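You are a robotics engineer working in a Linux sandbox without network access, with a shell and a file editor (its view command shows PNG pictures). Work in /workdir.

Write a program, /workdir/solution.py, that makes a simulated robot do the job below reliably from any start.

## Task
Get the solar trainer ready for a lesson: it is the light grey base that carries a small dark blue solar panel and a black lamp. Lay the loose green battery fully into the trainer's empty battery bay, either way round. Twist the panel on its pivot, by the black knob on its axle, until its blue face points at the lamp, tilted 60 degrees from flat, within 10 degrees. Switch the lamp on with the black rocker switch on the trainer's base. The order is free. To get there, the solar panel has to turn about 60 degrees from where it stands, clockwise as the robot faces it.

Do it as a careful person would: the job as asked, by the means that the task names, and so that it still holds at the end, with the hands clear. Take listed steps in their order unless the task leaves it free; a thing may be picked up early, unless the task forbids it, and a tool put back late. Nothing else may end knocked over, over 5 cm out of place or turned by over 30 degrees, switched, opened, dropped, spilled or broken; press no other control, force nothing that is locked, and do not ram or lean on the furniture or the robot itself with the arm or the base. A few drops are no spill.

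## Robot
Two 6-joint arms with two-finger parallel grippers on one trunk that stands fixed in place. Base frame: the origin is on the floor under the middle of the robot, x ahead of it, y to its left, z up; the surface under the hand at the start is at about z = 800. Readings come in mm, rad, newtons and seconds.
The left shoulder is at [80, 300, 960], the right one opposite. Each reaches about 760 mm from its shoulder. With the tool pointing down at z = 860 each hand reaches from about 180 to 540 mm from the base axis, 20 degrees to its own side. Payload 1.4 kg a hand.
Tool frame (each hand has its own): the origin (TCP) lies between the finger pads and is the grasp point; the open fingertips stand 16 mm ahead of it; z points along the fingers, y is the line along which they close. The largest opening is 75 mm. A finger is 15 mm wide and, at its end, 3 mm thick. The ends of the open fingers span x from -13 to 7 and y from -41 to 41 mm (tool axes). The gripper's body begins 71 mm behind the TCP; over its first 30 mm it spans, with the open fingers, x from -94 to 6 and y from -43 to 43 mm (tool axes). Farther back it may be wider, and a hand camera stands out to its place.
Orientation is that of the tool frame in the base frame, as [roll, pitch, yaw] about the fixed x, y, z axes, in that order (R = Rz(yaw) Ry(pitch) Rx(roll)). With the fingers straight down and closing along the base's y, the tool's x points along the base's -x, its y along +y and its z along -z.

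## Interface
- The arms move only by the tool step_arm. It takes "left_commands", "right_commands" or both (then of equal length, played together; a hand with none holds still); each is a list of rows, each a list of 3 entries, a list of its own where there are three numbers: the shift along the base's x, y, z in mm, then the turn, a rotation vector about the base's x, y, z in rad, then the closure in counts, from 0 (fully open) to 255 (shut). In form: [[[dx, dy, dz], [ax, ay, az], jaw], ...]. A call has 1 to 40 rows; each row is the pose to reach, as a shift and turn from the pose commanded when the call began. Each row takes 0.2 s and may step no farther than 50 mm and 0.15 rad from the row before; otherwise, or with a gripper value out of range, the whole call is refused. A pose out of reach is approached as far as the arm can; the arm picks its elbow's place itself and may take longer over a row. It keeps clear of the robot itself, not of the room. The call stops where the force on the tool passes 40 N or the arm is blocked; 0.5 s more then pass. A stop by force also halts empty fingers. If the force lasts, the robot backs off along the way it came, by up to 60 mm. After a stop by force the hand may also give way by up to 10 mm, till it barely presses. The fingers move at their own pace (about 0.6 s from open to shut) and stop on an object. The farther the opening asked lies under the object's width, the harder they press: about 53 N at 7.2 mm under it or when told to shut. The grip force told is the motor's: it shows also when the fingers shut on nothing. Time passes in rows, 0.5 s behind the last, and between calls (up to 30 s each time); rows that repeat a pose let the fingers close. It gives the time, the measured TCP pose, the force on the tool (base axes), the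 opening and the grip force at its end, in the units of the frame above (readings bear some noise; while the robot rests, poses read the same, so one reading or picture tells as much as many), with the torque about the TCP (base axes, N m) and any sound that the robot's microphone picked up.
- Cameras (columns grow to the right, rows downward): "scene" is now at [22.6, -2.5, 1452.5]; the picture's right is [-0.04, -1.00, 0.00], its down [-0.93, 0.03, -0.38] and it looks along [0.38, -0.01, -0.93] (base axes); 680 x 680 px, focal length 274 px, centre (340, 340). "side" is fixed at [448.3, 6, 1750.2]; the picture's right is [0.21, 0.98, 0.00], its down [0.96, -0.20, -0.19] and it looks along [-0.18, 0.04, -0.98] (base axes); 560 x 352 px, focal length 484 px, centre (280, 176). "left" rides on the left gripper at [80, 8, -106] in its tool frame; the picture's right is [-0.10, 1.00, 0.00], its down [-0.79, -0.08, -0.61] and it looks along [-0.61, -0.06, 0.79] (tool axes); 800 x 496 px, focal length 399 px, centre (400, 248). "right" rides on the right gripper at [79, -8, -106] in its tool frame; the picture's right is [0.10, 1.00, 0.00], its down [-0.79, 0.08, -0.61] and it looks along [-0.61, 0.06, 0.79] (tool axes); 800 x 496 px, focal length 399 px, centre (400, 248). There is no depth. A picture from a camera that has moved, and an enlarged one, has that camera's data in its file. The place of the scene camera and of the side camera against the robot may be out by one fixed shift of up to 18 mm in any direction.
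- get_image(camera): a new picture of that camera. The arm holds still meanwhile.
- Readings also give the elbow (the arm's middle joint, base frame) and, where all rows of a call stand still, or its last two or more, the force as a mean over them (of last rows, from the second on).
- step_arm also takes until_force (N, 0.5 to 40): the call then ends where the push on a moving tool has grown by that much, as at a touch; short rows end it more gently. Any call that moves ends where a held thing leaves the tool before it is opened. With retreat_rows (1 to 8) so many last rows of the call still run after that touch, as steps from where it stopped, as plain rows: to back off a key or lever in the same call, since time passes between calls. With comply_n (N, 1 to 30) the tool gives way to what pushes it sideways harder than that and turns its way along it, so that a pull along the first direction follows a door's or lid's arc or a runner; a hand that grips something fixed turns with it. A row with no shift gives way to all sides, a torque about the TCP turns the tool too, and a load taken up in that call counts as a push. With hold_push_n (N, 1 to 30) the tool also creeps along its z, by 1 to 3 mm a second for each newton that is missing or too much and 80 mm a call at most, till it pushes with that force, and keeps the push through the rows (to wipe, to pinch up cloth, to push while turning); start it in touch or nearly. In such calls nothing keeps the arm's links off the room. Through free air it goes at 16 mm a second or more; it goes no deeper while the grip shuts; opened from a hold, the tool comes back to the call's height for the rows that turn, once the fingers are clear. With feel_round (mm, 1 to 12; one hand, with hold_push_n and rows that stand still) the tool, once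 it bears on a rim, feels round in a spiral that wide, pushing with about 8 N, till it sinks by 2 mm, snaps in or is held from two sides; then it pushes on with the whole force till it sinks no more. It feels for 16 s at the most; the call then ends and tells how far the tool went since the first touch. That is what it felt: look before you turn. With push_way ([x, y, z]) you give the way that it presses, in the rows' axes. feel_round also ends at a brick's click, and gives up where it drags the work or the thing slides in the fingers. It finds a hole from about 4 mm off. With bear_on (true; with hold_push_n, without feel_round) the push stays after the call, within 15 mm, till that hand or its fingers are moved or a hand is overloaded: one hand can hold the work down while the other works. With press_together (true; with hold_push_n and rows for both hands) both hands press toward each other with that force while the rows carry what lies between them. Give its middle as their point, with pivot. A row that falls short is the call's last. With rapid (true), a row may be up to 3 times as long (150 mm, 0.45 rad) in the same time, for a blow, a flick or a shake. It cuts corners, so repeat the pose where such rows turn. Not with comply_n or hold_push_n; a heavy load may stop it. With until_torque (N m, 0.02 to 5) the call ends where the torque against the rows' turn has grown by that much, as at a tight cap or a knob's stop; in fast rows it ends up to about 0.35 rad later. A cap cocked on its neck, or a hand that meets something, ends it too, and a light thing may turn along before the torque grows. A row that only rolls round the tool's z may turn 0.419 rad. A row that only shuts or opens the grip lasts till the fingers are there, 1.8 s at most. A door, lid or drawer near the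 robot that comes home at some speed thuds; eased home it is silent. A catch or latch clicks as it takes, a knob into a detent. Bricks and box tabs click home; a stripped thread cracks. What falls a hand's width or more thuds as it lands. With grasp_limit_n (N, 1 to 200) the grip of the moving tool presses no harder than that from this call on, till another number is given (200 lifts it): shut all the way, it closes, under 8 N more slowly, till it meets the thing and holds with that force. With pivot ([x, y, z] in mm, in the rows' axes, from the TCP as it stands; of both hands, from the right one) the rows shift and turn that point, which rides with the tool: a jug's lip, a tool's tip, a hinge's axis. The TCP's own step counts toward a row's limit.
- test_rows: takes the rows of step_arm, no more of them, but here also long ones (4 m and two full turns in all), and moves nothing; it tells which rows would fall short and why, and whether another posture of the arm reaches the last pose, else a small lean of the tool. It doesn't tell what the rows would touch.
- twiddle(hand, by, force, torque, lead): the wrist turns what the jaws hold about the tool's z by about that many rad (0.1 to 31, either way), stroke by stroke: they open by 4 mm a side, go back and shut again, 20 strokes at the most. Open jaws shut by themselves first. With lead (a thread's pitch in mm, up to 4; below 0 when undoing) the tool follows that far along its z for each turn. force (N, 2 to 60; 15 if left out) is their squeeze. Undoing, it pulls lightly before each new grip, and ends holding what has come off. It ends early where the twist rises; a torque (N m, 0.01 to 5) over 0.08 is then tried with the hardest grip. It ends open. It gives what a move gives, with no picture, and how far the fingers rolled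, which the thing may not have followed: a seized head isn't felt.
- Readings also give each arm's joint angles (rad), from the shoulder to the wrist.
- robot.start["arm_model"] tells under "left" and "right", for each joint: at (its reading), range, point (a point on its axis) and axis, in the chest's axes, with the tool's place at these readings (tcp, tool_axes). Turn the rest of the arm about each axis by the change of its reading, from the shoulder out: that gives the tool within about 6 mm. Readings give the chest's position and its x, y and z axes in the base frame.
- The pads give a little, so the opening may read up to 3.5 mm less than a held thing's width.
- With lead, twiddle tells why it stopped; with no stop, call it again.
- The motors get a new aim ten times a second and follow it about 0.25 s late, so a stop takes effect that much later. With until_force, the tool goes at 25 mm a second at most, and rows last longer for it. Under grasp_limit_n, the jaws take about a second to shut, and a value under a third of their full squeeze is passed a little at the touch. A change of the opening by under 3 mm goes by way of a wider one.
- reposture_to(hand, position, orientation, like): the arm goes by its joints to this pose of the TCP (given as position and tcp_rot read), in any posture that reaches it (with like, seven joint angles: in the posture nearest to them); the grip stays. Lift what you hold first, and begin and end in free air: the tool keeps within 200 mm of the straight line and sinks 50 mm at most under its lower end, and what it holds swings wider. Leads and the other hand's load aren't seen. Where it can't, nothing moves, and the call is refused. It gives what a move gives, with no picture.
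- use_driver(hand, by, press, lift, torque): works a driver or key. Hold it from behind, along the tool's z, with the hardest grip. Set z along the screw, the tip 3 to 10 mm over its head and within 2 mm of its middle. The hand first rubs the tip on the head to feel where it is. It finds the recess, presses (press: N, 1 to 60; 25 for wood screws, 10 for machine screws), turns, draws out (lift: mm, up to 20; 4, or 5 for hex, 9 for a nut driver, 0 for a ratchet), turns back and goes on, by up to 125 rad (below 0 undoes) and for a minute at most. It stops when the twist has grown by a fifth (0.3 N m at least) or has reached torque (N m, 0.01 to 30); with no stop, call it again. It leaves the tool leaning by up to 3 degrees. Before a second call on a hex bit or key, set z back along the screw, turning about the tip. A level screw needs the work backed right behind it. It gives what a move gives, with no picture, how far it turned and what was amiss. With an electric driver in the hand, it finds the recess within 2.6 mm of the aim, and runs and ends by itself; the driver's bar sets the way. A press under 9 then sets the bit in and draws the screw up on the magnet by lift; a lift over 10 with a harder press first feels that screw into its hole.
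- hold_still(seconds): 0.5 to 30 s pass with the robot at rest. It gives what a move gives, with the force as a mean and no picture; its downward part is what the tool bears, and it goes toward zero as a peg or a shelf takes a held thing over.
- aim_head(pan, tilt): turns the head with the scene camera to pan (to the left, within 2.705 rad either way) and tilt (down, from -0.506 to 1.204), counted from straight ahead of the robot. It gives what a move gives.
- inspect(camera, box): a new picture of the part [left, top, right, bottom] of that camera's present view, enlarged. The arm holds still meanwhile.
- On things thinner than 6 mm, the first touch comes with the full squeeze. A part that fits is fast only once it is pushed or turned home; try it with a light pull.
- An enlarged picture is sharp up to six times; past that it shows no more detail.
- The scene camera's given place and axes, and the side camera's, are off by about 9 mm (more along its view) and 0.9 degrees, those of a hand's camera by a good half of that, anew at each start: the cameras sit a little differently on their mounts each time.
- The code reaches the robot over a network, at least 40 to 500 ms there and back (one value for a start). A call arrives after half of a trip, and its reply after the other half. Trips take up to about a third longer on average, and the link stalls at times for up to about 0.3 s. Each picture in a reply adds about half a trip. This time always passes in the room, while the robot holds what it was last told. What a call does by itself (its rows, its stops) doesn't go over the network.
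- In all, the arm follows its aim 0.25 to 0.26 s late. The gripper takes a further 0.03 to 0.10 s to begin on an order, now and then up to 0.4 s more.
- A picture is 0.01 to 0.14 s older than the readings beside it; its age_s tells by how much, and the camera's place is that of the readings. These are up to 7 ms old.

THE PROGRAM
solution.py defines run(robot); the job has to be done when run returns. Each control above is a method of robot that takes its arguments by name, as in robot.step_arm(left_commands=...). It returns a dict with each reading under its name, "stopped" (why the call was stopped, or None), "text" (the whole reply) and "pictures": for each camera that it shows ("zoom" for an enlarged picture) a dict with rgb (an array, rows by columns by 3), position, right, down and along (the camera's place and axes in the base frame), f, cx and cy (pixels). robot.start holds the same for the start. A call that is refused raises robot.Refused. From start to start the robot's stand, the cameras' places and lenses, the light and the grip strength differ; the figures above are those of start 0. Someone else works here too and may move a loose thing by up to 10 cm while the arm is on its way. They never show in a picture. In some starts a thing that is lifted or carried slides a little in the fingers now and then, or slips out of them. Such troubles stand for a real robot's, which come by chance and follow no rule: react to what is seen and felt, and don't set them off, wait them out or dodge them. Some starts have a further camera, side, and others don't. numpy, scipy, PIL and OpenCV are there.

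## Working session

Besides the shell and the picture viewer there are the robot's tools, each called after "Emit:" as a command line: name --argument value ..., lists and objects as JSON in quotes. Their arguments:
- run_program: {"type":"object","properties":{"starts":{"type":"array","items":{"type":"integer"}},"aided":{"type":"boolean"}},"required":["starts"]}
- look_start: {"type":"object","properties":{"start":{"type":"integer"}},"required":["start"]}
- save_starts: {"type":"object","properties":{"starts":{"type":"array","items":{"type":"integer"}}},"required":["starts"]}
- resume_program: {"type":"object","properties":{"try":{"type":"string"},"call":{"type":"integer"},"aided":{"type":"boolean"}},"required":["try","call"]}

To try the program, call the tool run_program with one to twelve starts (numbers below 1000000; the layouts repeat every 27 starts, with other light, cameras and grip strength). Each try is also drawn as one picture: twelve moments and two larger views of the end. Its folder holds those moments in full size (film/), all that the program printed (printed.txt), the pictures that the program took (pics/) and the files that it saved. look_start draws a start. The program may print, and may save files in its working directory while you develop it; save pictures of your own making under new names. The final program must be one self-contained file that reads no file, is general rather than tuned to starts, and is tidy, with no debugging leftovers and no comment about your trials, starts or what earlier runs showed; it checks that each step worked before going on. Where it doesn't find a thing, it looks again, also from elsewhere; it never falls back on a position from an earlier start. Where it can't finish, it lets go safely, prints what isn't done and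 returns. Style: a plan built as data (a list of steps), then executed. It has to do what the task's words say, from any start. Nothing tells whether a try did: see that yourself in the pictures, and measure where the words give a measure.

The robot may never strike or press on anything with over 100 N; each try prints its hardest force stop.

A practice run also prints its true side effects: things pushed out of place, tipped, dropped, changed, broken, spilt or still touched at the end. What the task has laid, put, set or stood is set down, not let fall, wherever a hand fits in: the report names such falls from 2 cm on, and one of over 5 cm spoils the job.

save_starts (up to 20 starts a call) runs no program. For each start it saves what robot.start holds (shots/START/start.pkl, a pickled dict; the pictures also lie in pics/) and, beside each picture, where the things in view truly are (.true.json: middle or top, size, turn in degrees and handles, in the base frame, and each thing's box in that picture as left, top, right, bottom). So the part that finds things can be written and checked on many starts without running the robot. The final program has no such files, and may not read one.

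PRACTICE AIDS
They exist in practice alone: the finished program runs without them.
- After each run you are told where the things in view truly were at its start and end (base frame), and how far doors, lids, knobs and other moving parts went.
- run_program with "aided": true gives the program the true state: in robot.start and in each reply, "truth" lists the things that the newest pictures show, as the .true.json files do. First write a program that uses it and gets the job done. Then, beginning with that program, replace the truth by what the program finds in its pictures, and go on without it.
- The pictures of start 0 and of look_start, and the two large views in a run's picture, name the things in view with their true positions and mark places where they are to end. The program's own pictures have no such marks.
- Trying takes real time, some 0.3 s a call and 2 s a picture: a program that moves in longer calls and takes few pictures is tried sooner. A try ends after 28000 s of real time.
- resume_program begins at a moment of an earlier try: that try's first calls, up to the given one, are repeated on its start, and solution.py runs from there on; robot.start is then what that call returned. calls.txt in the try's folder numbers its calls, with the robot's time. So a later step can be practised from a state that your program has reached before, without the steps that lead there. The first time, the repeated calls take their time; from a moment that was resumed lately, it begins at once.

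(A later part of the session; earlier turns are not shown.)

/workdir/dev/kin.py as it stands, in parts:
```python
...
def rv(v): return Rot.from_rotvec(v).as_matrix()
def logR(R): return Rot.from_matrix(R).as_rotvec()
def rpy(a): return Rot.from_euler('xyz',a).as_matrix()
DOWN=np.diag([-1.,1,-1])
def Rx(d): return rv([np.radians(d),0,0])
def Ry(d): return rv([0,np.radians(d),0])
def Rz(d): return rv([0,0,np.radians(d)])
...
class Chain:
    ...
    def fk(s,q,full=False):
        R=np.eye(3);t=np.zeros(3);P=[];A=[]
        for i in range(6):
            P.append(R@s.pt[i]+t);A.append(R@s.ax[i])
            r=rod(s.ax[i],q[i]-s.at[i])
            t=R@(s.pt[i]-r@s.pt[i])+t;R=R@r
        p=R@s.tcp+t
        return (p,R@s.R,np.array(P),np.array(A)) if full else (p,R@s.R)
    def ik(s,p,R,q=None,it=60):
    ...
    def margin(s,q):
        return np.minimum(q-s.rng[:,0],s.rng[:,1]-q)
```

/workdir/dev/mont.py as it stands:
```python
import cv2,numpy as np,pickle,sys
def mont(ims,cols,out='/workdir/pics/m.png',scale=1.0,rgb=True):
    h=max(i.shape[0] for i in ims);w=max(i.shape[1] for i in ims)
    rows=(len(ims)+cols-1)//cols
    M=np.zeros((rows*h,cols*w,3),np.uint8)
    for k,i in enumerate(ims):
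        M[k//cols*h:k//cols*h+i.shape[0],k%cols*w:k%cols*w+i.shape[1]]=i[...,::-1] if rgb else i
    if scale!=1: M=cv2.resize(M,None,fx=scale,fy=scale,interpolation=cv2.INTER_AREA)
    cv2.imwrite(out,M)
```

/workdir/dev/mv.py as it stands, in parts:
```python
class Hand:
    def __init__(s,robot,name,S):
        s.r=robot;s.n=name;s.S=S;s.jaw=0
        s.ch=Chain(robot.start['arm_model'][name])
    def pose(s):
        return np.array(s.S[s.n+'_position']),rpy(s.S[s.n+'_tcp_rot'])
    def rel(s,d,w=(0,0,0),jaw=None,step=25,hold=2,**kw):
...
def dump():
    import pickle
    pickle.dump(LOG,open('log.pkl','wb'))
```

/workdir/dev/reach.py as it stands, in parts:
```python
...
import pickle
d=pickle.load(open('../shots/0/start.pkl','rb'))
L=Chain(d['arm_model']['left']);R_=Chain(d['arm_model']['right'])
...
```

View /workdir/pics/m.png

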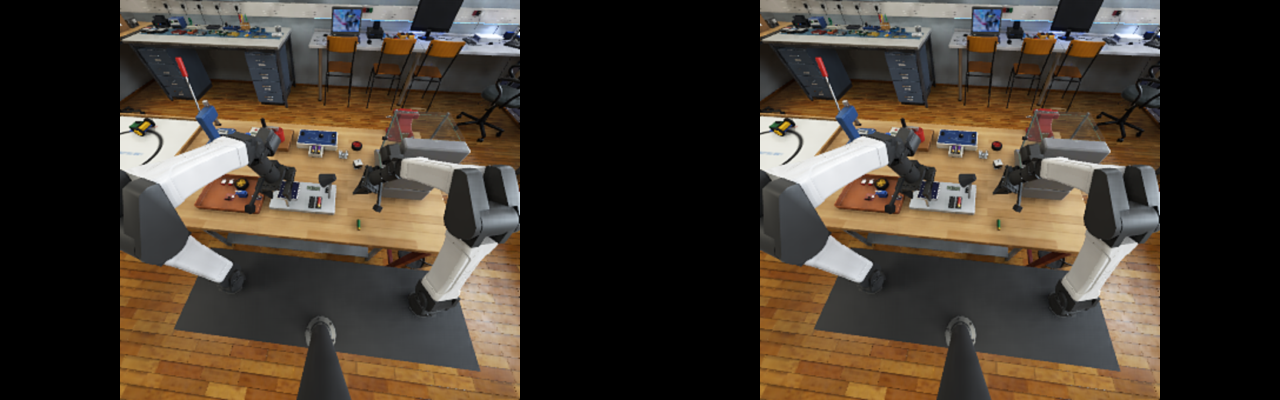

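```bash
cd /workdir/dev && cat > fit.py <<'E'
import cv2
from scipy.spatial import ConvexHull
def unit(v):
    v=np.asarray(v,float); return v/np.linalg.norm(v,axis=-1,keepdims=True)
def box(c,size):
    s=np.array([[i,j,k] for i in(-.5,.5) for j in(-.5,.5) for k in(-.5,.5)])
    return np.array(c)+s*size
def cone(a,b,ra,rb,n=24):
    a=np.array(a,float);b=np.array(b,float);w=unit(b-a)
    u=unit(np.cross(w,[0,0,1] if abs(w[2])<.9 else [1,0,0]));v=np.cross(w,u)
    t=np.arange(n)*2*np.pi/n; ring=np.outer(np.cos(t),u)+np.outer(np.sin(t),v)
    return np.vstack([a+ra*ring,b+rb*ring])
class Solid:
    def __init__(s,name,V,cue=None,on=(),spacing=2.0):
        s.name=name;s.V=V;s.cue=cue;s.on=on
        h=ConvexHull(V); eq=h.equations
        s.planes=eq[np.unique(eq.round(4),axis=0,return_index=True)[1]]
        I=[];T=[];N=[]
        for f,(tri,nb) in enumerate(zip(h.simplices,h.neighbors)):
            for k,g in enumerate(nb):
                if g>f and eq[f,:3]@eq[g,:3]<.9999:
                    i,j=np.delete(tri,k); m=max(1,int(np.linalg.norm(V[i]-V[j])/spacing))
                    for t in (np.arange(m)+.5)/m: I.append((i,j));T.append(t);N.append((eq[f,:3],eq[g,:3]))
        s.I=np.array(I);s.T=np.array(T)[:,None];s.N=np.array(N)
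    def pts(s,V=None):
        V=s.V if V is None else V
        return V[s.I[:,0]]*(1-s.T)+V[s.I[:,1]]*s.T
    def hit(s,o,X,grow=0.):
        d=X-o; den=d@s.planes[:,:3].T; num=-(s.planes[:,:3]@o+s.planes[:,3]-grow)
        t=num/np.where(np.abs(den)<1e-9,1e-9,den)
        tin=np.where(den<0,t,-np.inf).max(1); tout=np.where(den>=0,t,np.inf).min(1)
        return (tin<tout)&(tout>0),tin
class Cam:
    def __init__(s,p,o=None,R=None):
        s.p=p;s.f=p['f'];s.c=np.array([p['cx'],p['cy']])-.5
        s.o=np.array(p['position'],float) if o is None else o
        s.R=Rot.from_matrix(np.array([p['right'],p['down'],p['along']]).T).as_matrix() if R is None else R
    def px(s,X):
        d=(X-s.o)@s.R; return s.c+s.f*d[...,:2]/np.maximum(d[...,2:],1e-3)
    def moved(s,x,about):
        r=rv(x[3:]); return Cam(s.p,about+r@(s.o-about)+x[:3],r@s.R)
def cues(rgb):
    a=cv2.GaussianBlur(rgb.astype(np.float32),(0,0),.7); r,g,b=a[...,0],a[...,1],a[...,2]; m=a.mean(2)
    return dict(dark=np.sqrt(m+10)*16,grey=200*(r-b)/(r+b+30),red=-150*(r-g)/(r+g+40),green=-250*(g-r)/(r+g+40))
def outline(cam,solids,shape,extra=()):
    out=[]
    for k,s in enumerate(solids):
        if not s.cue: continue
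        X=s.pts(); v=X-cam.o
        ok=((s.N[:,0]*v).sum(1)*(s.N[:,1]*v).sum(1)<0)&(v@cam.R[:,2]>20)
        u=cam.px(X); ok&=(u>4).all(1)&(u<np.array(shape[1::-1])-5).all(1)
        idx=np.flatnonzero(ok); X=X[idx];u=u[idx]
        tan=unit(s.V[s.I[idx,1]]-s.V[s.I[idx,0]]); o3=unit(np.cross(tan,X-cam.o)); o3*=np.sign((o3*s.N[idx].sum(1)).sum(1))[:,None]
        t2=unit(cam.px(X+.1*tan)-u); n=t2[:,::-1]*[1,-1]; n*=np.sign((n*(cam.px(X+.1*o3)-u)).sum(1))[:,None]
        ok=np.ones(len(idx),bool)
        for q in list(solids)+list(extra):
            if q is s or q.name in s.on or s.name in q.on and s.cue!='grey' and q.cue!='red': continue
            h,t=q.hit(cam.o,X,1.5)
            ok&=~(h&((t<1)|(q.cue=='dark')&(s.cue=='dark')))
        if ok.any(): out.append((k,idx[ok],X[ok],n[ok]))
    return out
def find_edges(img,u,n,reach):
    k=np.arange(-reach-1,reach+1.01,.5)
    t=n[:,::-1]*[1,-1]; prof=0
    for a in(-1.2,0,1.2):
        P=((u+a*t)[:,None]+k[None,:,None]*n[:,None]).astype(np.float32)
        prof=prof+cv2.remap(img,P[...,0],P[...,1],cv2.INTER_LINEAR,borderMode=cv2.BORDER_REPLICATE)/3
    g=prof[:,2:]-prof[:,:-2];k=k[1:-1]
    peak=np.zeros_like(g); peak[:,1:-1]=np.where((g[:,1:-1]>=g[:,:-2])&(g[:,1:-1]>g[:,2:]),g[:,1:-1],0)
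    j=np.clip((peak*np.exp(-.5*(k/reach)**2)).argmax(1),1,len(k)-2); r=np.arange(len(u))
    a,b,c=g[r,j-1],g[r,j],g[r,j+1]
    return k[j]+.5*np.clip(.5*(a-c)/np.minimum(a-2*b+c,-1e-6),-1,1),peak[r,j]
def measure(cam,solids,C,reach,extra=()):
    M=[]
    for k,idx,X,n in outline(cam,solids,C['dark'].shape,extra):
        u=cam.px(X); d,g=find_edges(C[solids[k].cue],u,n,reach)
        M.append(dict(k=k,idx=idx,X=X,n=n,u=u+d[:,None]*n,d=d,g=g,w=np.clip((g-3)/8,0,1)*(.3 if solids[k].cue=='grey' else 1)))
    return M
def cat(M,k): return np.concatenate([m[k] for m in M])
def refine(cam,solids,C,reaches,extra=(),sig=(30,.1)):
    for reach in reaches:
        M=measure(cam,solids,C,reach,extra); X,n,u,w=(cat(M,k) for k in 'Xnuw'); about=X.mean(0)
        for it in range(4):
            r=((u-cam.px(X))*n).sum(1); e=np.array([.1]*3+[1e-3]*3)
            J=np.stack([((cam.moved(np.eye(6)[i]*e[i],about).px(X)-cam.px(X))*n).sum(1)/e[i] for i in range(6)],1)
            s=max(.5,reach/4); W=w/(1+(r/s)**2)**2/s**2/10
            cam=cam.moved(np.linalg.solve(J.T@(J*W[:,None])+np.diag(1/np.repeat(sig,3)**2),J.T@(W*r)),about)
    M=measure(cam,solids,C,3,extra)
    return cam,float(np.mean((np.abs(cat(M,'d'))<1.2)&(cat(M,'g')>5)))
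def coarse(cam,solids,C,rng,extra=(),top=4):
    O=outline(cam,solids,C['dark'].shape,extra); H,W=C['dark'].shape; step=max(2,rng/20)
    g=np.arange(-rng,rng+1,step); D=np.stack(np.meshgrid(g,g),-1).reshape(-1,2); sc=np.zeros(len(D))
    G={}
    for k,idx,X,n in O:
        c=solids[k].cue
        if c not in G:
            b=cv2.GaussianBlur(C[c],(0,0),step); G[c]=np.stack(np.gradient(b)[::-1],-1)*step
        P=np.rint(cam.px(X[::2])[:,None]+D).astype(int); v=G[c][P[...,1].clip(0,H-1),P[...,0].clip(0,W-1)]
        sc+=np.clip((v*n[::2,None]).sum(2),-10,20).sum(0)*(.4 if c=='grey' else 1)
    sc=sc.reshape(len(g),-1).astype(np.float32); pk=np.flatnonzero((sc==cv2.dilate(sc,np.ones((3,3))))); pk=pk[np.argsort(-sc.ravel()[pk])][:top]
    X=np.concatenate([o[2] for o in O]).mean(0); z=(X-cam.o)@cam.R[:,2]
    return [Cam(cam.p,cam.o-cam.R[:,:2]@D[i]*z/cam.f,cam.R) for i in pk]
def draw(cam,solids,rgb,extra=(),scale=1):
    im=cv2.resize(rgb,None,fx=scale,fy=scale,interpolation=cv2.INTER_CUBIC)
    for k,idx,X,n in outline(cam,solids,rgb.shape,extra):
        for u in (cam.px(X)+.5)*scale-.5: cv2.circle(im,(int(round(u[0])),int(round(u[1]))),0 if scale<2 else 1,(255,0,255) if solids[k].cue!='dark' else (0,255,0),-1)
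    return im
E
cat > ba.py <<'E'
exec(open('kin.py').read());exec(open('fit.py').read())
import pickle,json,glob
from mont import mont
G=dict(top=28,bx=62,by=26,bh=38,dx=47,dy=-40,dsx=23,dsy=66,sx=39,sy=-110,ssx=30,ssy=19,rsx=25,rsy=15,rh=38,bux=91,buy=83,buz=85,kx=54,kl=16,kr=12.5,
  lay=-125,laz=172,lby=-72,lbz=145,lra=14,lrb=32,lx=0,Bx=160,By=300)
def verts(g):
    g=type('g',(),g); t=g.top
    rocker=box([0,0,(g.rh-34-5)/2],[g.rsx,g.rsy,g.rh-34+5])@Ry(-7).T+[g.sx,g.sy,34]
    return [('base',np.vstack([box([0,0,t/2],[g.Bx-6,g.By-6,t]),box([0,0,t/2],[g.Bx,g.By-6,t-6]),box([0,0,t/2],[g.Bx-6,g.By,t-6])]),'grey',()),
    ('bay',box([-35,-43,(t+g.bh)/2],[g.bx,g.by,g.bh-t]),'dark',('base',)),
    ('bay2',box([-35,-77,(t+g.bh)/2],[g.bx,g.by,g.bh-t]),'dark',('base',)),
    ('red',cone([-60,-77,37],[-10,-77,37],7,7),None,('base',)),
    ('disp',box([g.dx,g.dy,t+.3],[g.dsx,g.dsy,.6]),'dark',('base',)),
    ('bezel',box([g.sx,g.sy,t+.5],[g.ssx,g.ssy,1]),'dark',('base',)),
    ('rocker',rocker,'dark',('base',)),
    ('frame',box([-15,60,82],[98,90,5]),None,()),
    ('blue',box([-15,60,g.buz-.1],[g.bux,g.buy,.2]),'dark',('frame','base')),
    ('post',box([-67,60,58],[4,12,60]),None,()),('post2',box([37,60,58],[4,12,60]),None,()),
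    ('knob',cone([g.kx-g.kl/2,60,82],[g.kx+g.kl/2,60,82],g.kr,g.kr),'dark',('base',)),
    ('pole',cone([0,-121,t],[0,-121,160],6,6),None,()),
    ('shade',cone([g.lx,g.lay,g.laz],[g.lx,g.lby,g.lbz],g.lra,g.lrb),'dark',('base',))]
def model(g): return [Solid(*v) for v in verts(g)]
def fingers(pos,R,w):
    out=[]
    for s in(1,-1):
        V=np.array([[x,s*(w/2+y),z] for x,y,z in [(-16,-3,19),(10,-3,19),(-16,7,19),(10,7,19),(-90,-3,-60),(0,-3,-60),(-90,30,-60),(0,30,-60)]])
        out.append(Solid('f',V@R.T+pos))
    out.append(Solid('b',box([-45,0,-85],[100,130,60])@R.T+pos))
    return out
O=np.array([450,130,800.])
views=[]
for i in range(2,10):
    p={k:np.array(v) for k,v in json.load(open(f'../runs/003_start0/pics/00{i}_zoom.json')).items()}; p['rgb']=cv2.imread(f'../runs/003_start0/pics/00{i}_zoom.png')[...,::-1].copy()
    if i in(2,6): views.append((p,()))
for l in pickle.load(open('../runs/004_start0/log.pkl','rb')):
    if l['tag']=='trainer': views.append((l['pic'],()))
    if l['tag'] in('view','shut'):
        h=l['cam'];S=l['S']; views.append((l['pic'],fingers(np.array(S[h+'_position'])-O,rpy(S[h+'_tcp_rot']),S[h+'_width'])))
if __name__=='__main__':
    m=model(G);ims=[];cams=[]
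    for p,ex in views:
        cam=Cam(p);cam.o=cam.o-O;C=cues(p['rgb']);c0=cam
        if ex: 
            ex0=ex
        best=max((refine(c,m,C,(12,8,5,3),ex) for c in coarse(cam,m,C,60,ex)),key=lambda r:r[1])
        cam=best[0];print(round(best[1],2),(cam.o-c0.o).round(1),np.degrees(logR(cam.R@c0.R.T)).round(1))
        ims.append(draw(cam,m,p['rgb'],ex));cams.append((cam.o,cam.R))
    pickle.dump(cams,open('cams.pkl','wb'))
    mont([ims[i] for i in (0,1,4,5,6,8,9,10)],2,scale=.8)
E
time python3 ba.py
```

```text
0.37 [-17.4  -6.4  -2.8] [ 0.8 -0.1  0.3]
0.72 [-9.4 23.6  2.6] [-1.3 -0.3 -0.2]
0.39 [-16.3  -8.1  -4.8] [ 0.7 -0.2  0.2]
0.67 [11.9 21.1  2.1] [-1.1  1.  -0.2]
0.58 [  6.3 -16.9   5.8] [-2.9  1.7 -0. ]
0.62 [ 3.9 -4.9 -0.4] [-1.9  3.1 -1. ]
0.46 [ -3.3   1.4 -12.7] [-1.2  1.4 -2.1]
0.58 [ 23.8  -8.1 -12.4] [-0.1  4.3  2. ]
0.52 [ -2.3 -10.1   1.8] [0.4 2.  1.3]
0.51 [ 0.3  3.1 -4.6] [0.9 1.7 1.1]
0.43 [-4.3 -2.7  0.5] [0.1 1.2 1.5]
0.82 [ 5.5 -1.9 -1.1] [-0.9  3.1  0.8]
real	0m3.529s
user	0m3.421s
sys	0m0.203s
```

View /workdir/pics/m.png

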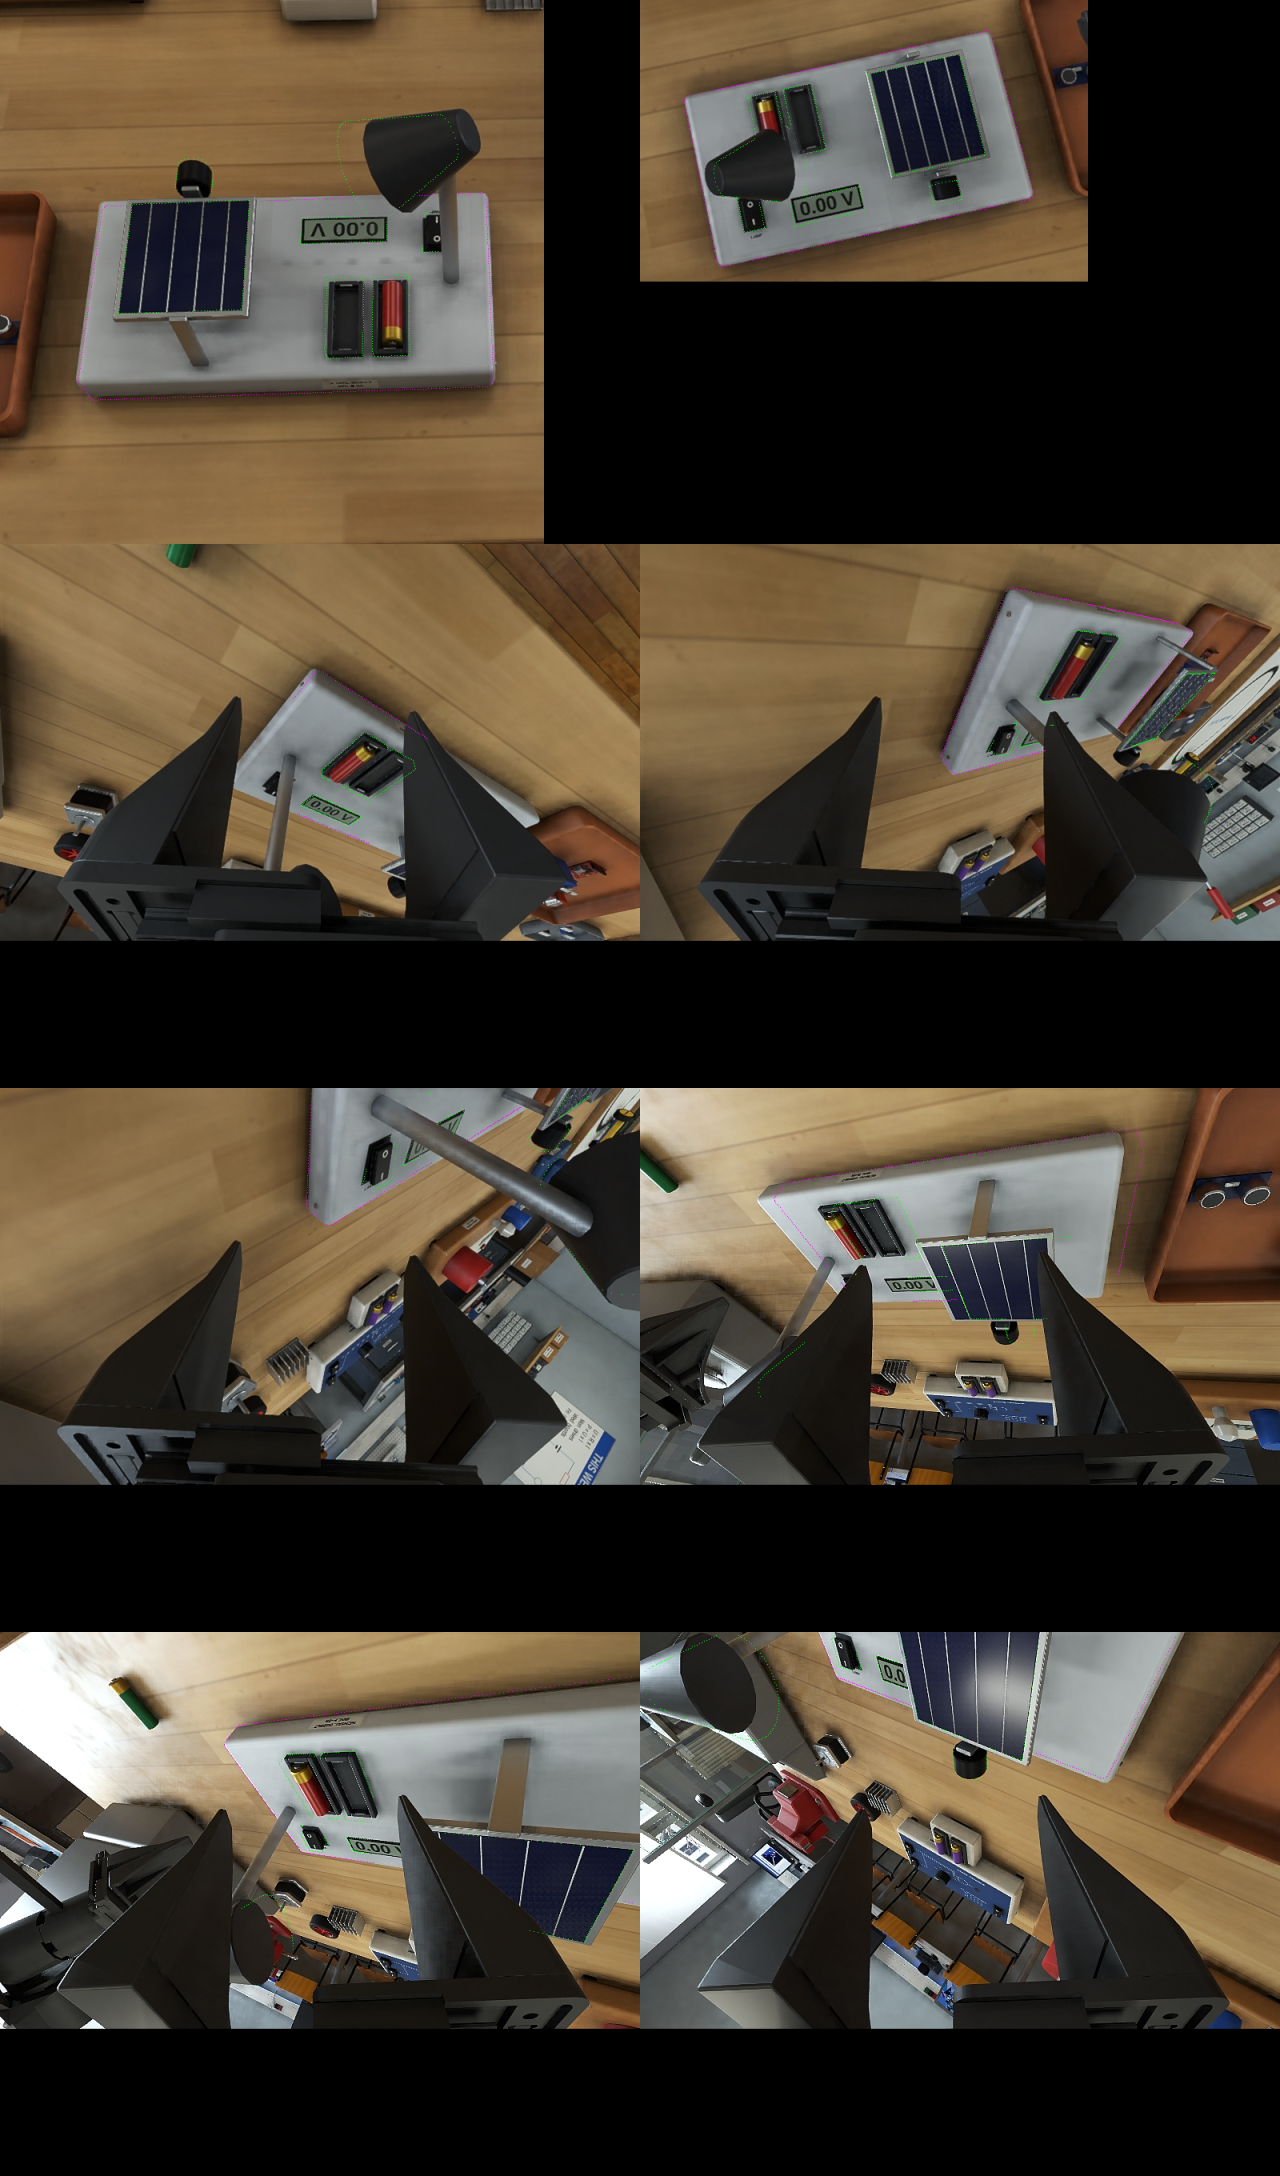

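```bash
cd /workdir/dev && cat > ba2.py <<'E'
from ba import *
from scipy.optimize import least_squares
G.update(lay=-133,lby=-82,lbz=148,lrb=31)
m=model(G);cams=[];Cs=[]
for p,ex in views:
    cam=Cam(p);cam.o=cam.o-O;C=cues(p['rgb']);Cs.append(C)
    hyp=[c for a in ((-.04,0,.04) if ex else (0,)) for c in coarse(Cam(p,cam.o,rv(cam.R[:,2]*a)@cam.R),m,C,60,ex,top=4)]
    best=max((refine(c,m,C,(12,8,5,3),ex) for c in hyp),key=lambda r:r[1]); cams.append(best[0])
keys=list(G); g0=np.array([G[k] for k in keys],float); sig=np.array([.05 if k in('Bx','By') else 5 for k in keys])
for reach in (12,8,5,3,2,2):
    m=model(G)
    Ms=[measure(c,m,C,reach,v[1]) for c,C,v in zip(cams,Cs,views)]
    def res(x):
        V=verts(dict(zip(keys,x[:len(keys)]))); P=[s.pts(v[1]) for s,v in zip(m,V)]; out=[(x[:len(keys)]-g0)/sig]
        for i,(c,M) in enumerate(zip(cams,Ms)):
            c=c.moved(x[len(keys)+6*i:][:6]*[1,1,1,.01,.01,.01],np.zeros(3))
            X=np.concatenate([P[a['k']][a['idx']] for a in M]); r=((cat(M,'u')-c.px(X))*cat(M,'n')).sum(1)/max(.4,reach/4)
            out.append(np.sign(r)*np.sqrt(np.log1p(r*r))*cat(M,'w'))
        return np.concatenate(out)
    x=least_squares(res,np.r_[[G[k] for k in keys],np.zeros(6*len(cams))],max_nfev=8).x
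    G=dict(zip(keys,x)); cams=[c.moved(x[len(keys)+6*i:][:6]*[1,1,1,.01,.01,.01],np.zeros(3)) for i,c in enumerate(cams)]
print({k:round(float(v),1) for k,v in G.items()})
m=model(G);ims=[]
for c,C,(p,ex) in zip(cams,Cs,views):
    c2,q=refine(c,m,C,(2,),ex);c0=Cam(p); print(round(q,2),(c.o-c0.o+O).round(1),np.degrees(logR(c.R@c0.R.T)).round(1)); ims.append(draw(c,m,p['rgb'],ex))
pickle.dump([(c.o,c.R) for c in cams],open('cams.pkl','wb'))
mont([ims[0][100:596],ims[6],ims[8],ims[10]],2)
E
time python3 ba2.py
```

```text
{'top': 30.2, 'bx': 62.0, 'by': 23.8, 'bh': 34.8, 'dx': 45.3, 'dy': -40.9, 'dsx': 22.3, 'dsy': 64.6, 'sx': 39.2, 'sy': -111.3, 'ssx': 30.8, 'ssy': 21.0, 'rsx': 25.0, 'rsy': 14.7, 'rh': 36.8, 'bux': 90.2, 'buy': 82.0, 'buz': 85.1, 'kx': 51.4, 'kl': 16.6, 'kr': 11.6, 'lay': -135.9, 'laz': 180.5, 'lby': -86.9, 'lbz': 151.0, 'lra': 13.7, 'lrb': 29.9, 'lx': 0.2, 'Bx': 160.1, 'By': 300.0}
0.7 [-8.1  3.7  2.6] [-0.2  0.6  0.3]
0.76 [0.7 5.6 9.7] [-0.3  0.3 -0.1]
0.7 [-6.4  3.3  1.8] [-0.3  0.6  0.3]
0.75 [0.5 5.8 9.3] [-0.3  0.3 -0.1]
0.65 [ 6.8 -9.1  1.6] [-3.4  1.  -0.5]
0.72 [ 4.4 -2.9  0.6] [-2.2  2.9 -0.9]
0.83 [ 4.8  1.1 -4.6] [-2.   3.3 -1.2]
0.82 [ 4.1 -0.6 -3.1] [-2.1  3.1 -1.2]
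0.6 [ 1.6  7.7 -2.1] [-0.6  1.9  0.8]
0.53 [ 0.7  2.8 -2.4] [0.3 2.2 1.3]
0.89 [ 2.  -0.6 -2.9] [-1.   2.   0.8]
0.97 [ 2.3 -2.4 -1.4] [-0.9  2.1  1. ]
real	0m20.418s
user	0m28.741s
sys	0m0.276s
```

View /workdir/pics/m.png

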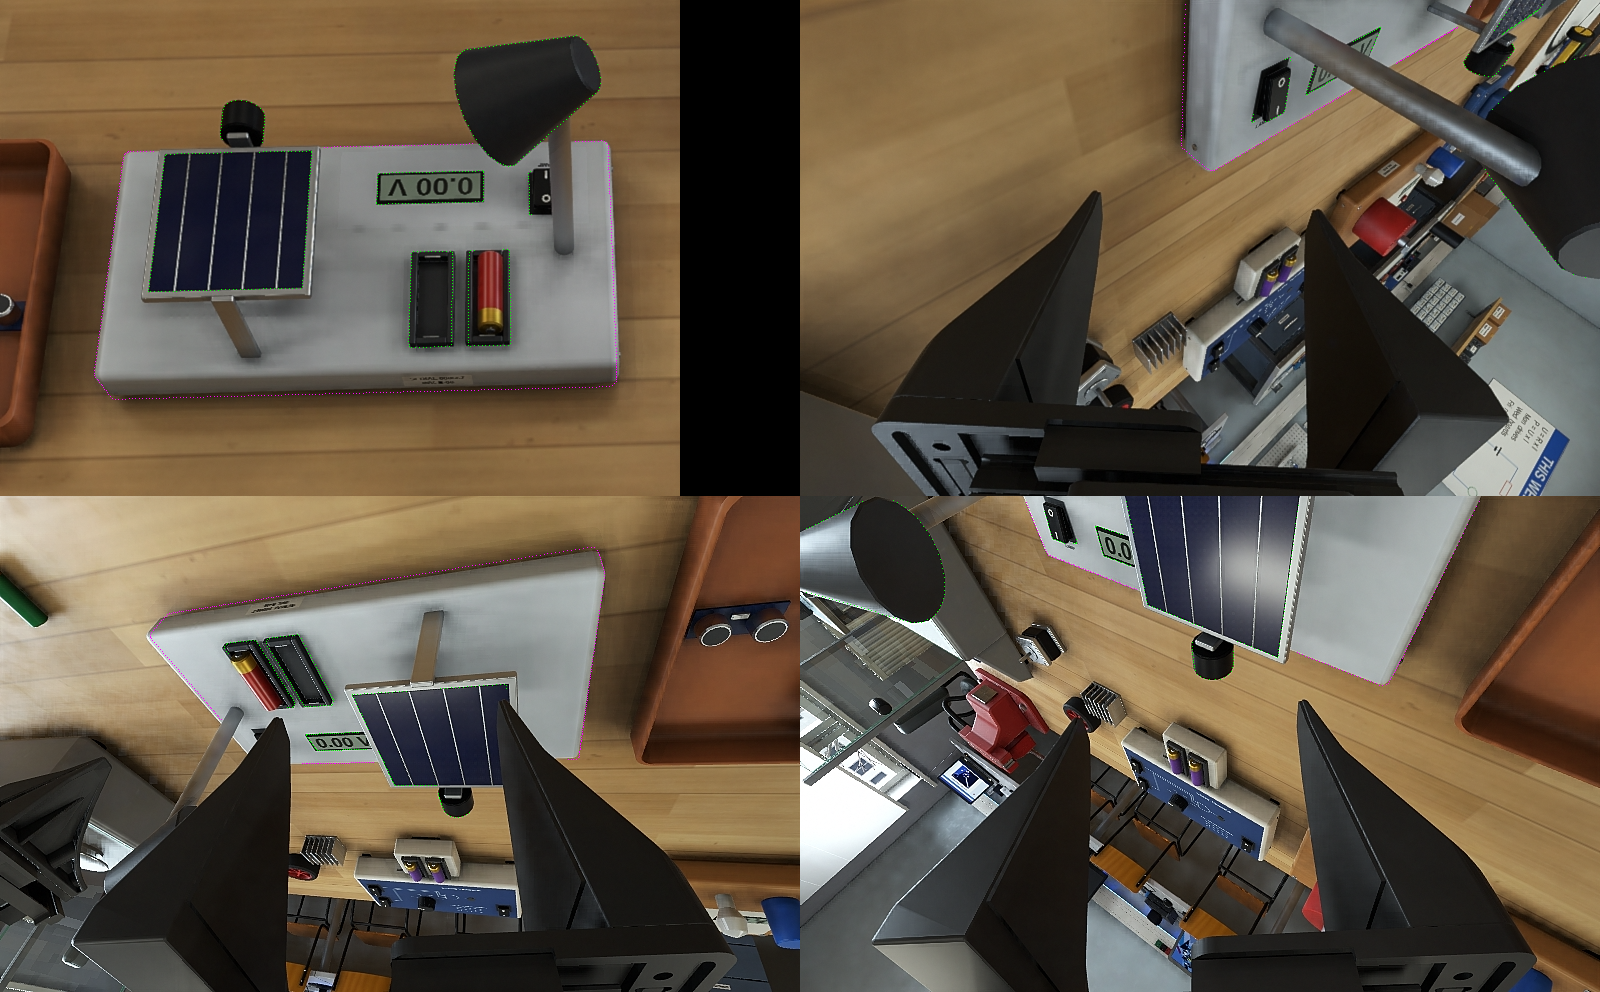

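```bash
cd /workdir/dev && cat > hand.py <<'E'
def hand_solids(w):
    out=[]
    for s in(1,-1):
        def sec(z,x0,x1,t): return [[x,s*(w/2+y),z] for x in(x0,x1) for y in(0,t)]
        out.append(('tip',np.array(sec(16,-3,5,3)+sec(0,-14,6,4.5)+sec(-15,-26,4,9))))
        out.append(('finger',np.array(sec(-15,-26,4,9)+sec(-42,-66,-3,22)+sec(-58,-85,-8,27))))
        out.append(('slide',np.array([[x,s*(w/2+y),z] for x in((-44,-6) if s<0 else(-85,-44)) for y in(-38,27) for z in(-58,-71)])))
    out.append(('rail',box([-44,0,-77],[84,96,14])))
    out.append(('box',box([-82,0,-92],[26,32,24])))
    out.append(('motor',cone([-44,0,-80],[-44,0,-195],30,30,12)))
    out.append(('stalk',box([35,0,-116],[100,20,10])))
    out.append(('cam',box([0,0,0],[24,34,24])@Ry(-38).T+[88,0,-116]))
    return out
E
cat > handview.py <<'E'
from ba import *
exec(open('hand.py').read())
L=pickle.load(open('../runs/004_start0/log.pkl','rb')); cs=pickle.load(open('cams.pkl','rb'))
ims=[]
for i in (2,4,6,3,5,7):
    l=L[i];S=l['S'];o,R=cs[2 if i%2==0 else 3]; cam=Cam(l['pic'],o+O,R)
    p=np.array(S['right_position']);Rt=rpy(S['right_tcp_rot'])
    im=np.clip((l['pic']['rgb']/255.)**.6*255,0,255).astype(np.uint8).copy()
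    for n,V in hand_solids(S['right_width']):
        u=cam.px(V@Rt.T+p); cv2.polylines(im,[cv2.convexHull(u.astype(np.float32)).round().astype(np.int32)],True,(255,0,255),1)
    ims.append(im[100:500,100:660] if i%2==0 else im)
mont(ims,3)
def back(cam,u,z):
    d=cam.R@np.r_[(np.array(u)-cam.c)/cam.f,1]; return (cam.o+d*(z-cam.o[2])/d[2]).round()
cam=Cam(L[6]['pic'],cs[2][0]+O,cs[2][1])
print('balance foot',back(cam,((1353-1088)/.8,196/.8),800),back(cam,((1520-1088)/.8,208/.8),800))
for z in (1100,1130,1160): print('top corner',z,back(cam,((1437-1088)/.8,20/.8),z))
E
python3 handview.py
```

```text
balance foot [ 498. -234.  800.] [ 503. -462.  800.]
top corner 1100 [ 503. -222. 1100.]
top corner 1130 [ 465. -203. 1130.]
top corner 1160 [ 426. -184. 1160.]
```

View /workdir/pics/m.png

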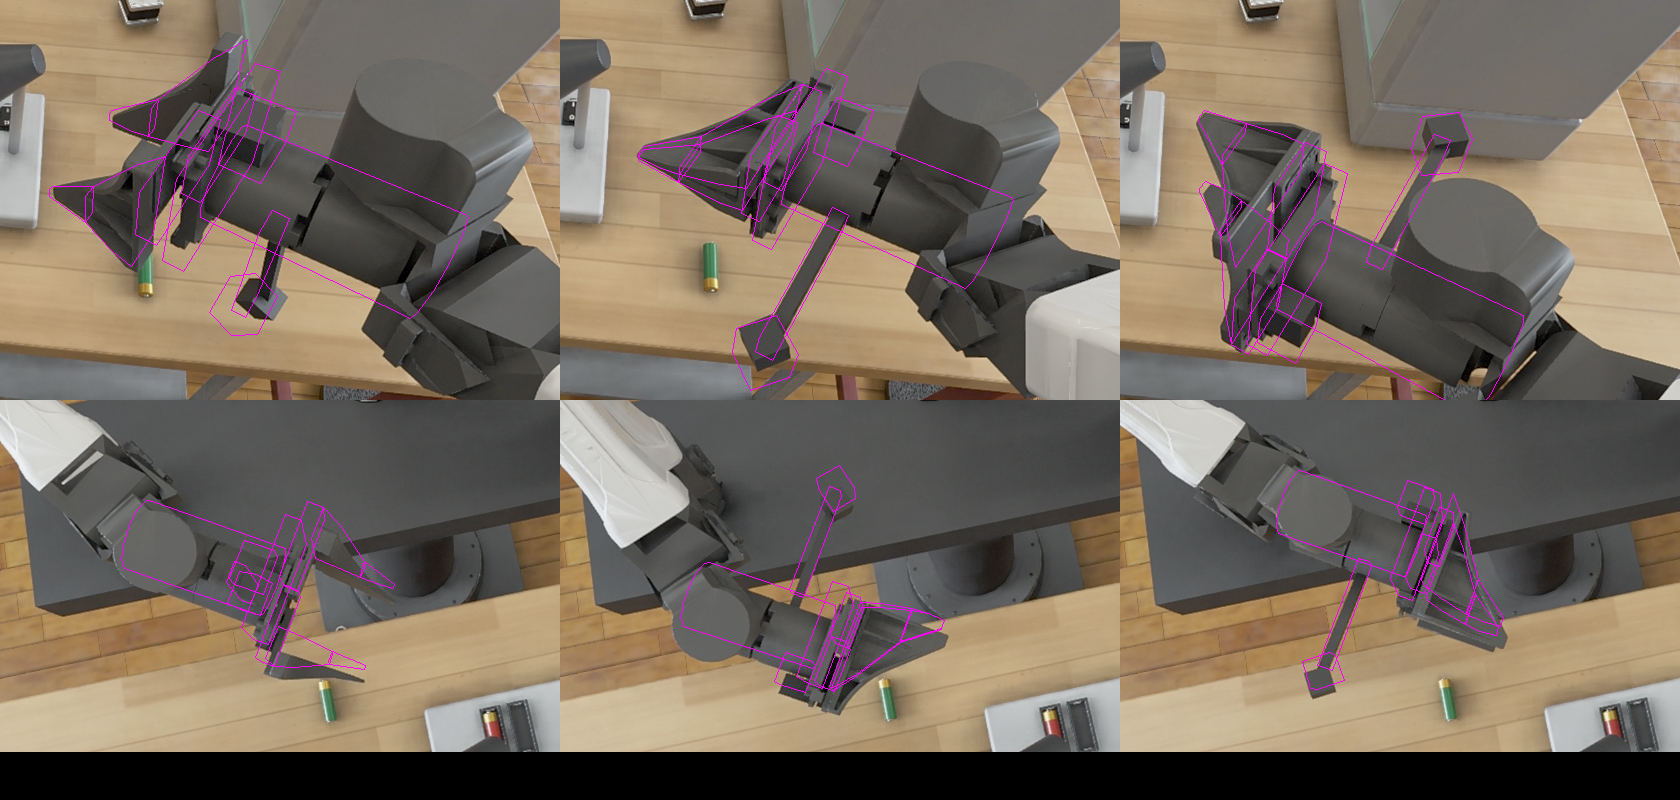

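```bash
cd /workdir/dev && cat > clear.py <<'E'
exec(open('kin.py').read());exec(open('fit.py').read());exec(open('hand.py').read())
import pickle,functools
d=pickle.load(open('../shots/0/start.pkl','rb'))
CH={k:Chain(d['arm_model'][k]) for k in('left','right')}
def ori(yaw,pitch,roll): return Rz(yaw)@Rx(roll)@Ry(-pitch)@DOWN
@functools.cache
def hand_pts(w):
    P=[];N=[]
    for n,V in hand_solids(w):
        s=Solid(n,V,spacing=5); p=np.vstack([s.pts(),V]);P.append(p);N+=[n]*len(p)
    return np.vstack(P),np.array(N)
@functools.cache
def obstacles(a):
    return [Solid(*v) for v in [('shade',cone([0,-136,180.5],[0,-87,151],14,30,12)),('pole',cone([0,-122,30],[0,-122,160],6,6,8)),
     ('panel',box([0,0,0],[98,90,6])@Rx(a).T+[-15,60,82]),('post',box([-67,60,59],[4,12,60])),('post2',box([38,60,59],[4,12,60])),
     ('base',box([0,0,15],[160,300,30])),('table',box([0,0,-50],[2000,2000,100])),('balance',box([48+170,-355-120,150],[340,240,300])),('tray',box([-10,340,24],[200,300,48])),('red',cone([-60,-77,37],[-10,-77,37],7,7,8))]]
def clearance(hand,O,p,R,w,a,skip=('base','table','red'),q0=None):
    ch=CH[hand]; q,e=ch.ik(p+O,R,q0)
    if e>1: return -99,'reach',q
    P,N=hand_pts(w); X=P@R.T+p
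    _,_,JP,JA=ch.fk(q,True); JP=JP-O; j5=p+R@[-44,0,-167]; far=np.sign(JA[4]@(R@[-1,0,0]))*JA[4]
    extra=[(j5+far*t,36) for t in(0,25,45)]+[(j5+(JP[3]-j5)*t,48) for t in(.5,1)]+[(JP[3]+(JP[2]-JP[3])*t,42) for t in(.2,.4,.6,.8,1)]
    X=np.vstack([X,[e[0] for e in extra]]); rad=np.r_[np.zeros(len(P)),[e[1] for e in extra]]; N=np.r_[N,['wrist']*5+['fore']*5]
    best=(1e9,'')
    for s in obstacles(a):
        D=(X@s.planes[:,:3].T+s.planes[:,3]); 
        dd=(np.linalg.norm(np.maximum(D,0),axis=1) if len(s.planes)==6 else D.max(1))-rad
        if s.name in skip: dd=np.where(N=='tip',1e3,dd)
        i=dd.argmin()
        if dd[i]<best[0]: best=(dd[i],s.name+'-'+N[i])
    return best[0],best[1],q
STANDS=[np.array(o,float) for o in([450,130,800],[500,180,800],[500,130,800])]
def worst(hand,tip,R,w,a,**k):
    r=[clearance(hand,O,np.array(tip,float)-R@[1,0,12],R,w,a,**k) for O in STANDS]
    b=min(r,key=lambda x:x[0]); m=np.min([CH[hand].margin(x[2]) for x in r],0)
    return b[0],b[1],m
if __name__=='__main__':
  for nm,hand,tip,w,a,sk in(('bay flat','left',(-35,-43,38),22,0,('base','table','red')),('bay tilted','left',(-35,-43,38),22,60,('base','table','red')),('bay tilted','right',(-35,-43,38),22,60,('base','table','red')),('knob0','left',(52,60,82),45,0,('panel','post2')),('knob60','left',(52,60,82),45,60,('panel','post2'))):
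    rolls=range(-30,16,5) if 'bay' in nm else range(-70,31,10)
    print(nm,hand,list(rolls))
    for pitch in ((0,10,20,30,40) if hand=='left' else (30,40,50)):
        print('  ',pitch,' '.join('%3d %-9.9s'%(r[0],r[1][:2]+r[1][r[1].find('-'):]) if r[0]>-99 else ' '*13 for r in (worst(hand,tip,ori(0,pitch,roll),w,a,skip=sk) for roll in rolls)))
E
time python3 clear.py
```

```text
bay flat left [-30, -25, -20, -15, -10, -5, 0, 5, 10, 15]
   0   0 pa-finger   0 pa-finger   3 pa-finger   8 pa-finger  14 pa-finger   7 sh-motor    0 sh-motor   -7 sh-motor                             
   10   0 pa-finger   0 pa-finger   3 pa-finger   8 pa-finger  11 sh-rail     4 sh-rail     0 sh-rail    -5 sh-motor  -12 sh-motor  -19 sh-motor 
   20   0 pa-finger   0 pa-finger   2 pa-finger   8 pa-finger   8 sh-rail     0 sh-rail    -7 sh-rail   -12 sh-rail    -9 sh-rail   -14 sh-box   
   30   0 pa-finger   0 pa-finger   1 pa-finger   6 pa-finger   5 sh-rail    -2 sh-rail   -10 sh-rail   -16 sh-rail   -14 sh-rail   -13 sh-rail  
   40   0 pa-finger   0 pa-finger   3 pa-finger   7 pa-finger   7 sh-rail     0 sh-rail    -5 sh-rail    -6 sh-rail    -4 sh-rail    -4 sh-box   
bay tilted left [-30, -25, -20, -15, -10, -5, 0, 5, 10, 15]
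   0  11 po-rail    19 po-rail    23 sh-wrist   17 sh-wrist   16 sh-rail     7 sh-motor    0 sh-motor   -7 sh-motor                             
   10  10 po-rail    20 po-rail    24 sh-wrist   19 sh-rail    11 sh-rail     4 sh-rail     0 sh-rail    -5 sh-motor  -12 sh-motor  -19 sh-motor 
   20  10 po-rail    18 po-rail    24 ba-finger  16 sh-rail     8 sh-rail     0 sh-rail    -7 sh-rail   -12 sh-rail    -9 sh-rail   -14 sh-box   
   30  10 po-rail    18 po-rail    21 ba-finger  14 sh-rail     5 sh-rail    -2 sh-rail   -10 sh-rail   -16 sh-rail   -14 sh-rail   -13 sh-rail  
   40  11 po-rail    16 ba-finger  18 ba-finger  14 sh-rail     7 sh-rail     0 sh-rail    -5 sh-rail    -6 sh-rail    -4 sh-rail    -4 sh-box   
bay tilted right [-30, -25, -20, -15, -10, -5, 0, 5, 10, 15]
   30                                                                                                   -16 sh-rail   -14 sh-rail   -13 sh-rail  
   40                                                                                      -5 sh-rail    -6 sh-rail    -4 sh-rail    -4 sh-box   
   50                                                          13 sh-rail    12 sh-rail     6 sh-finger   3 sh-finger   4 sh-slide    5 sh-finger
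knob0 left [-70, -60, -50, -40, -30, -20, -10, 0, 10, 20, 30]
   0                                                                                                                                                          
   10  12 pa-finger  10 pa-finger  10 pa-finger  10 pa-finger  11 pa-finger  14 pa-finger  20 pa-finger  25 pa-finger                                          
   20   6 pa-finger   4 pa-finger   5 pa-finger   5 pa-finger   6 pa-finger  10 pa-finger  16 pa-finger  22 pa-finger  16 pa-finger  10 pa-finger   6 pa-finger
   30   4 pa-finger   0 pa-finger   0 pa-finger   0 pa-finger   1 pa-finger   7 pa-finger  13 pa-finger  18 pa-finger  13 pa-finger   7 pa-finger   1 pa-finger
   40   4 pa-finger   0 pa-finger   0 pa-finger   0 pa-finger   0 pa-finger   3 pa-finger   9 pa-finger  15 pa-finger   9 pa-finger   3 pa-finger   0 pa-finger
knob60 left [-70, -60, -50, -40, -30, -20, -10, 0, 10, 20, 30]
   0                                                                                                                                                          
   10  10 pa-finger  10 pa-finger  12 pa-finger  16 pa-finger  22 pa-finger  16 pa-finger  12 pa-finger  10 pa-finger                                          
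   20   5 pa-finger   4 pa-finger   6 pa-finger  12 pa-finger  19 pa-finger  12 pa-finger   6 pa-finger   4 pa-finger   5 pa-finger   5 pa-finger   6 pa-finger
   30   0 pa-finger   0 pa-finger   4 pa-finger  11 pa-finger  18 pa-cam     11 pa-finger   4 pa-finger   0 pa-finger   0 pa-finger   0 pa-finger   1 pa-finger
   40   0 pa-finger   0 pa-finger   4 pa-finger  11 pa-finger  13 pa-slide   11 pa-finger   4 pa-finger   0 pa-finger   0 pa-finger   0 pa-finger   0 pa-finger
real	0m2.374s
user	0m2.507s
sys	0m0.040s
```

```bash
cd /workdir/dev && cat > clear2.py <<'E'
from clear import *
import itertools
for hand in('left','right'):
    res=[]
    for yaw,pitch,roll in itertools.product(range(-135,136,15),range(-20,51,10),range(-50,51,10)):
        R=ori(yaw,pitch,roll)
        if -R[2,2]<.6: continue
        tip=np.array([47,-110,38.])
        if any(np.linalg.norm((tip+O+R@[-44,0,-183]-[60,300*(1 if hand=='left' else -1),960]))>610 for O in STANDS): continue
        c,n,m=worst(hand,tip+R@[0,0,-4],R,0,60)
        if c>5: res.append((round(c),n,yaw,pitch,roll,m.round(2).tolist(),R[:,2].round(2).tolist()))
    res.sort(reverse=True); print(hand,len(res))
    for r in [r for r in res if r[5][2]>.6 and min(r[5])>.15][:14]: print('  ',r)
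E
time python3 clear2.py
```

```text
left 29
   (21, 'shade-rail', 15, 0, -50, [2.73, 1.09, 1.17, 1.04, 0.77, 1.29], [0.2, -0.74, -0.64])
   (20, 'base-finger', 0, 10, -50, [2.72, 1.06, 1.1, 0.99, 0.74, 1.47], [0.17, -0.75, -0.63])
   (19, 'base-finger', 0, 20, -50, [2.7, 1.22, 1.29, 1.39, 0.83, 1.33], [0.34, -0.72, -0.6])
   (19, 'base-finger', -15, 20, -50, [2.73, 1.04, 1.06, 0.95, 0.69, 1.64], [0.14, -0.78, -0.6])
   (18, 'shade-rail', 30, 0, -50, [2.7, 1.25, 1.23, 1.43, 0.92, 1.0], [0.38, -0.66, -0.64])
   (18, 'base-finger', 15, -10, -50, [2.74, 0.83, 0.67, 0.57, 0.67, 1.45], [0.03, -0.77, -0.63])
   (17, 'shade-rail', 15, 10, -50, [2.7, 1.23, 1.27, 1.39, 0.89, 1.17], [0.36, -0.68, -0.63])
   (14, 'shade-rail', 45, 0, -50, [2.64, 1.35, 1.05, 1.26, 1.12, 0.76], [0.54, -0.54, -0.64])
   (14, 'panel-wrist', 45, -10, -50, [2.7, 1.26, 1.17, 1.38, 0.93, 0.82], [0.41, -0.66, -0.63])
   (13, 'shade-rail', 15, 20, -50, [2.65, 1.33, 1.09, 1.25, 1.04, 1.08], [0.52, -0.61, -0.6])
   (13, 'red-finger', 75, -10, -50, [2.54, 1.41, 0.9, 1.11, 1.4, 0.35], [0.68, -0.36, -0.63])
   (12, 'shade-rail', 30, 10, -50, [2.64, 1.34, 1.08, 1.28, 1.09, 0.93], [0.53, -0.57, -0.63])
   (12, 'panel-wrist', 30, -10, -50, [2.73, 1.12, 1.26, 1.14, 0.77, 1.11], [0.23, -0.74, -0.63])
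   (12, 'panel-rail', 60, -10, -50, [2.63, 1.36, 0.99, 1.19, 1.14, 0.58], [0.57, -0.53, -0.63])
right 44
   (26, 'base-finger', -30, 0, 40, [2.53, 1.06, 1.04, 1.08, 1.14, 0.94], [0.32, 0.56, -0.77])
   (22, 'pole-rail', 15, 20, 40, [2.56, 0.86, 0.63, 0.82, 0.94, 1.57], [0.17, 0.67, -0.72])
   (22, 'base-finger', -30, -10, 40, [2.58, 0.88, 0.7, 0.82, 0.97, 1.02], [0.17, 0.64, -0.75])
   (22, 'base-finger', -45, -10, 40, [2.54, 1.09, 1.13, 1.16, 1.12, 0.74], [0.32, 0.57, -0.75])
   (21, 'base-finger', -15, 0, 50, [2.59, 0.96, 0.95, 1.12, 0.85, 1.15], [0.2, 0.74, -0.64])
   (21, 'base-finger', -30, 0, 50, [2.56, 1.13, 1.3, 1.44, 1.03, 0.89], [0.38, 0.66, -0.64])
   (20, 'base-finger', 0, 10, 50, [2.59, 0.93, 0.87, 1.07, 0.82, 1.33], [0.17, 0.75, -0.63])
   (20, 'base-finger', -15, 10, 50, [2.56, 1.12, 1.26, 1.41, 1.0, 1.06], [0.36, 0.68, -0.63])
   (19, 'shade-rail', -15, 10, 40, [2.53, 1.06, 1.02, 1.09, 1.13, 1.13], [0.33, 0.57, -0.75])
   (19, 'pole-rail', 30, 30, 40, [2.57, 0.89, 0.71, 0.92, 0.86, 1.73], [0.15, 0.73, -0.66])
   (19, 'pole-finger', -45, 0, 40, [2.49, 1.18, 1.27, 1.26, 1.32, 0.69], [0.45, 0.45, -0.77])
   (19, 'base-finger', 15, 20, 50, [2.6, 0.9, 0.82, 1.05, 0.77, 1.49], [0.14, 0.78, -0.6])
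   (19, 'base-finger', 0, 20, 50, [2.57, 1.1, 1.24, 1.42, 0.95, 1.22], [0.34, 0.72, -0.6])
   (18, 'base-finger', -30, -10, 50, [2.6, 1.01, 1.06, 1.22, 0.86, 0.97], [0.23, 0.74, -0.63])
real	0m28.018s
user	0m28.149s
sys	0m0.036s
```

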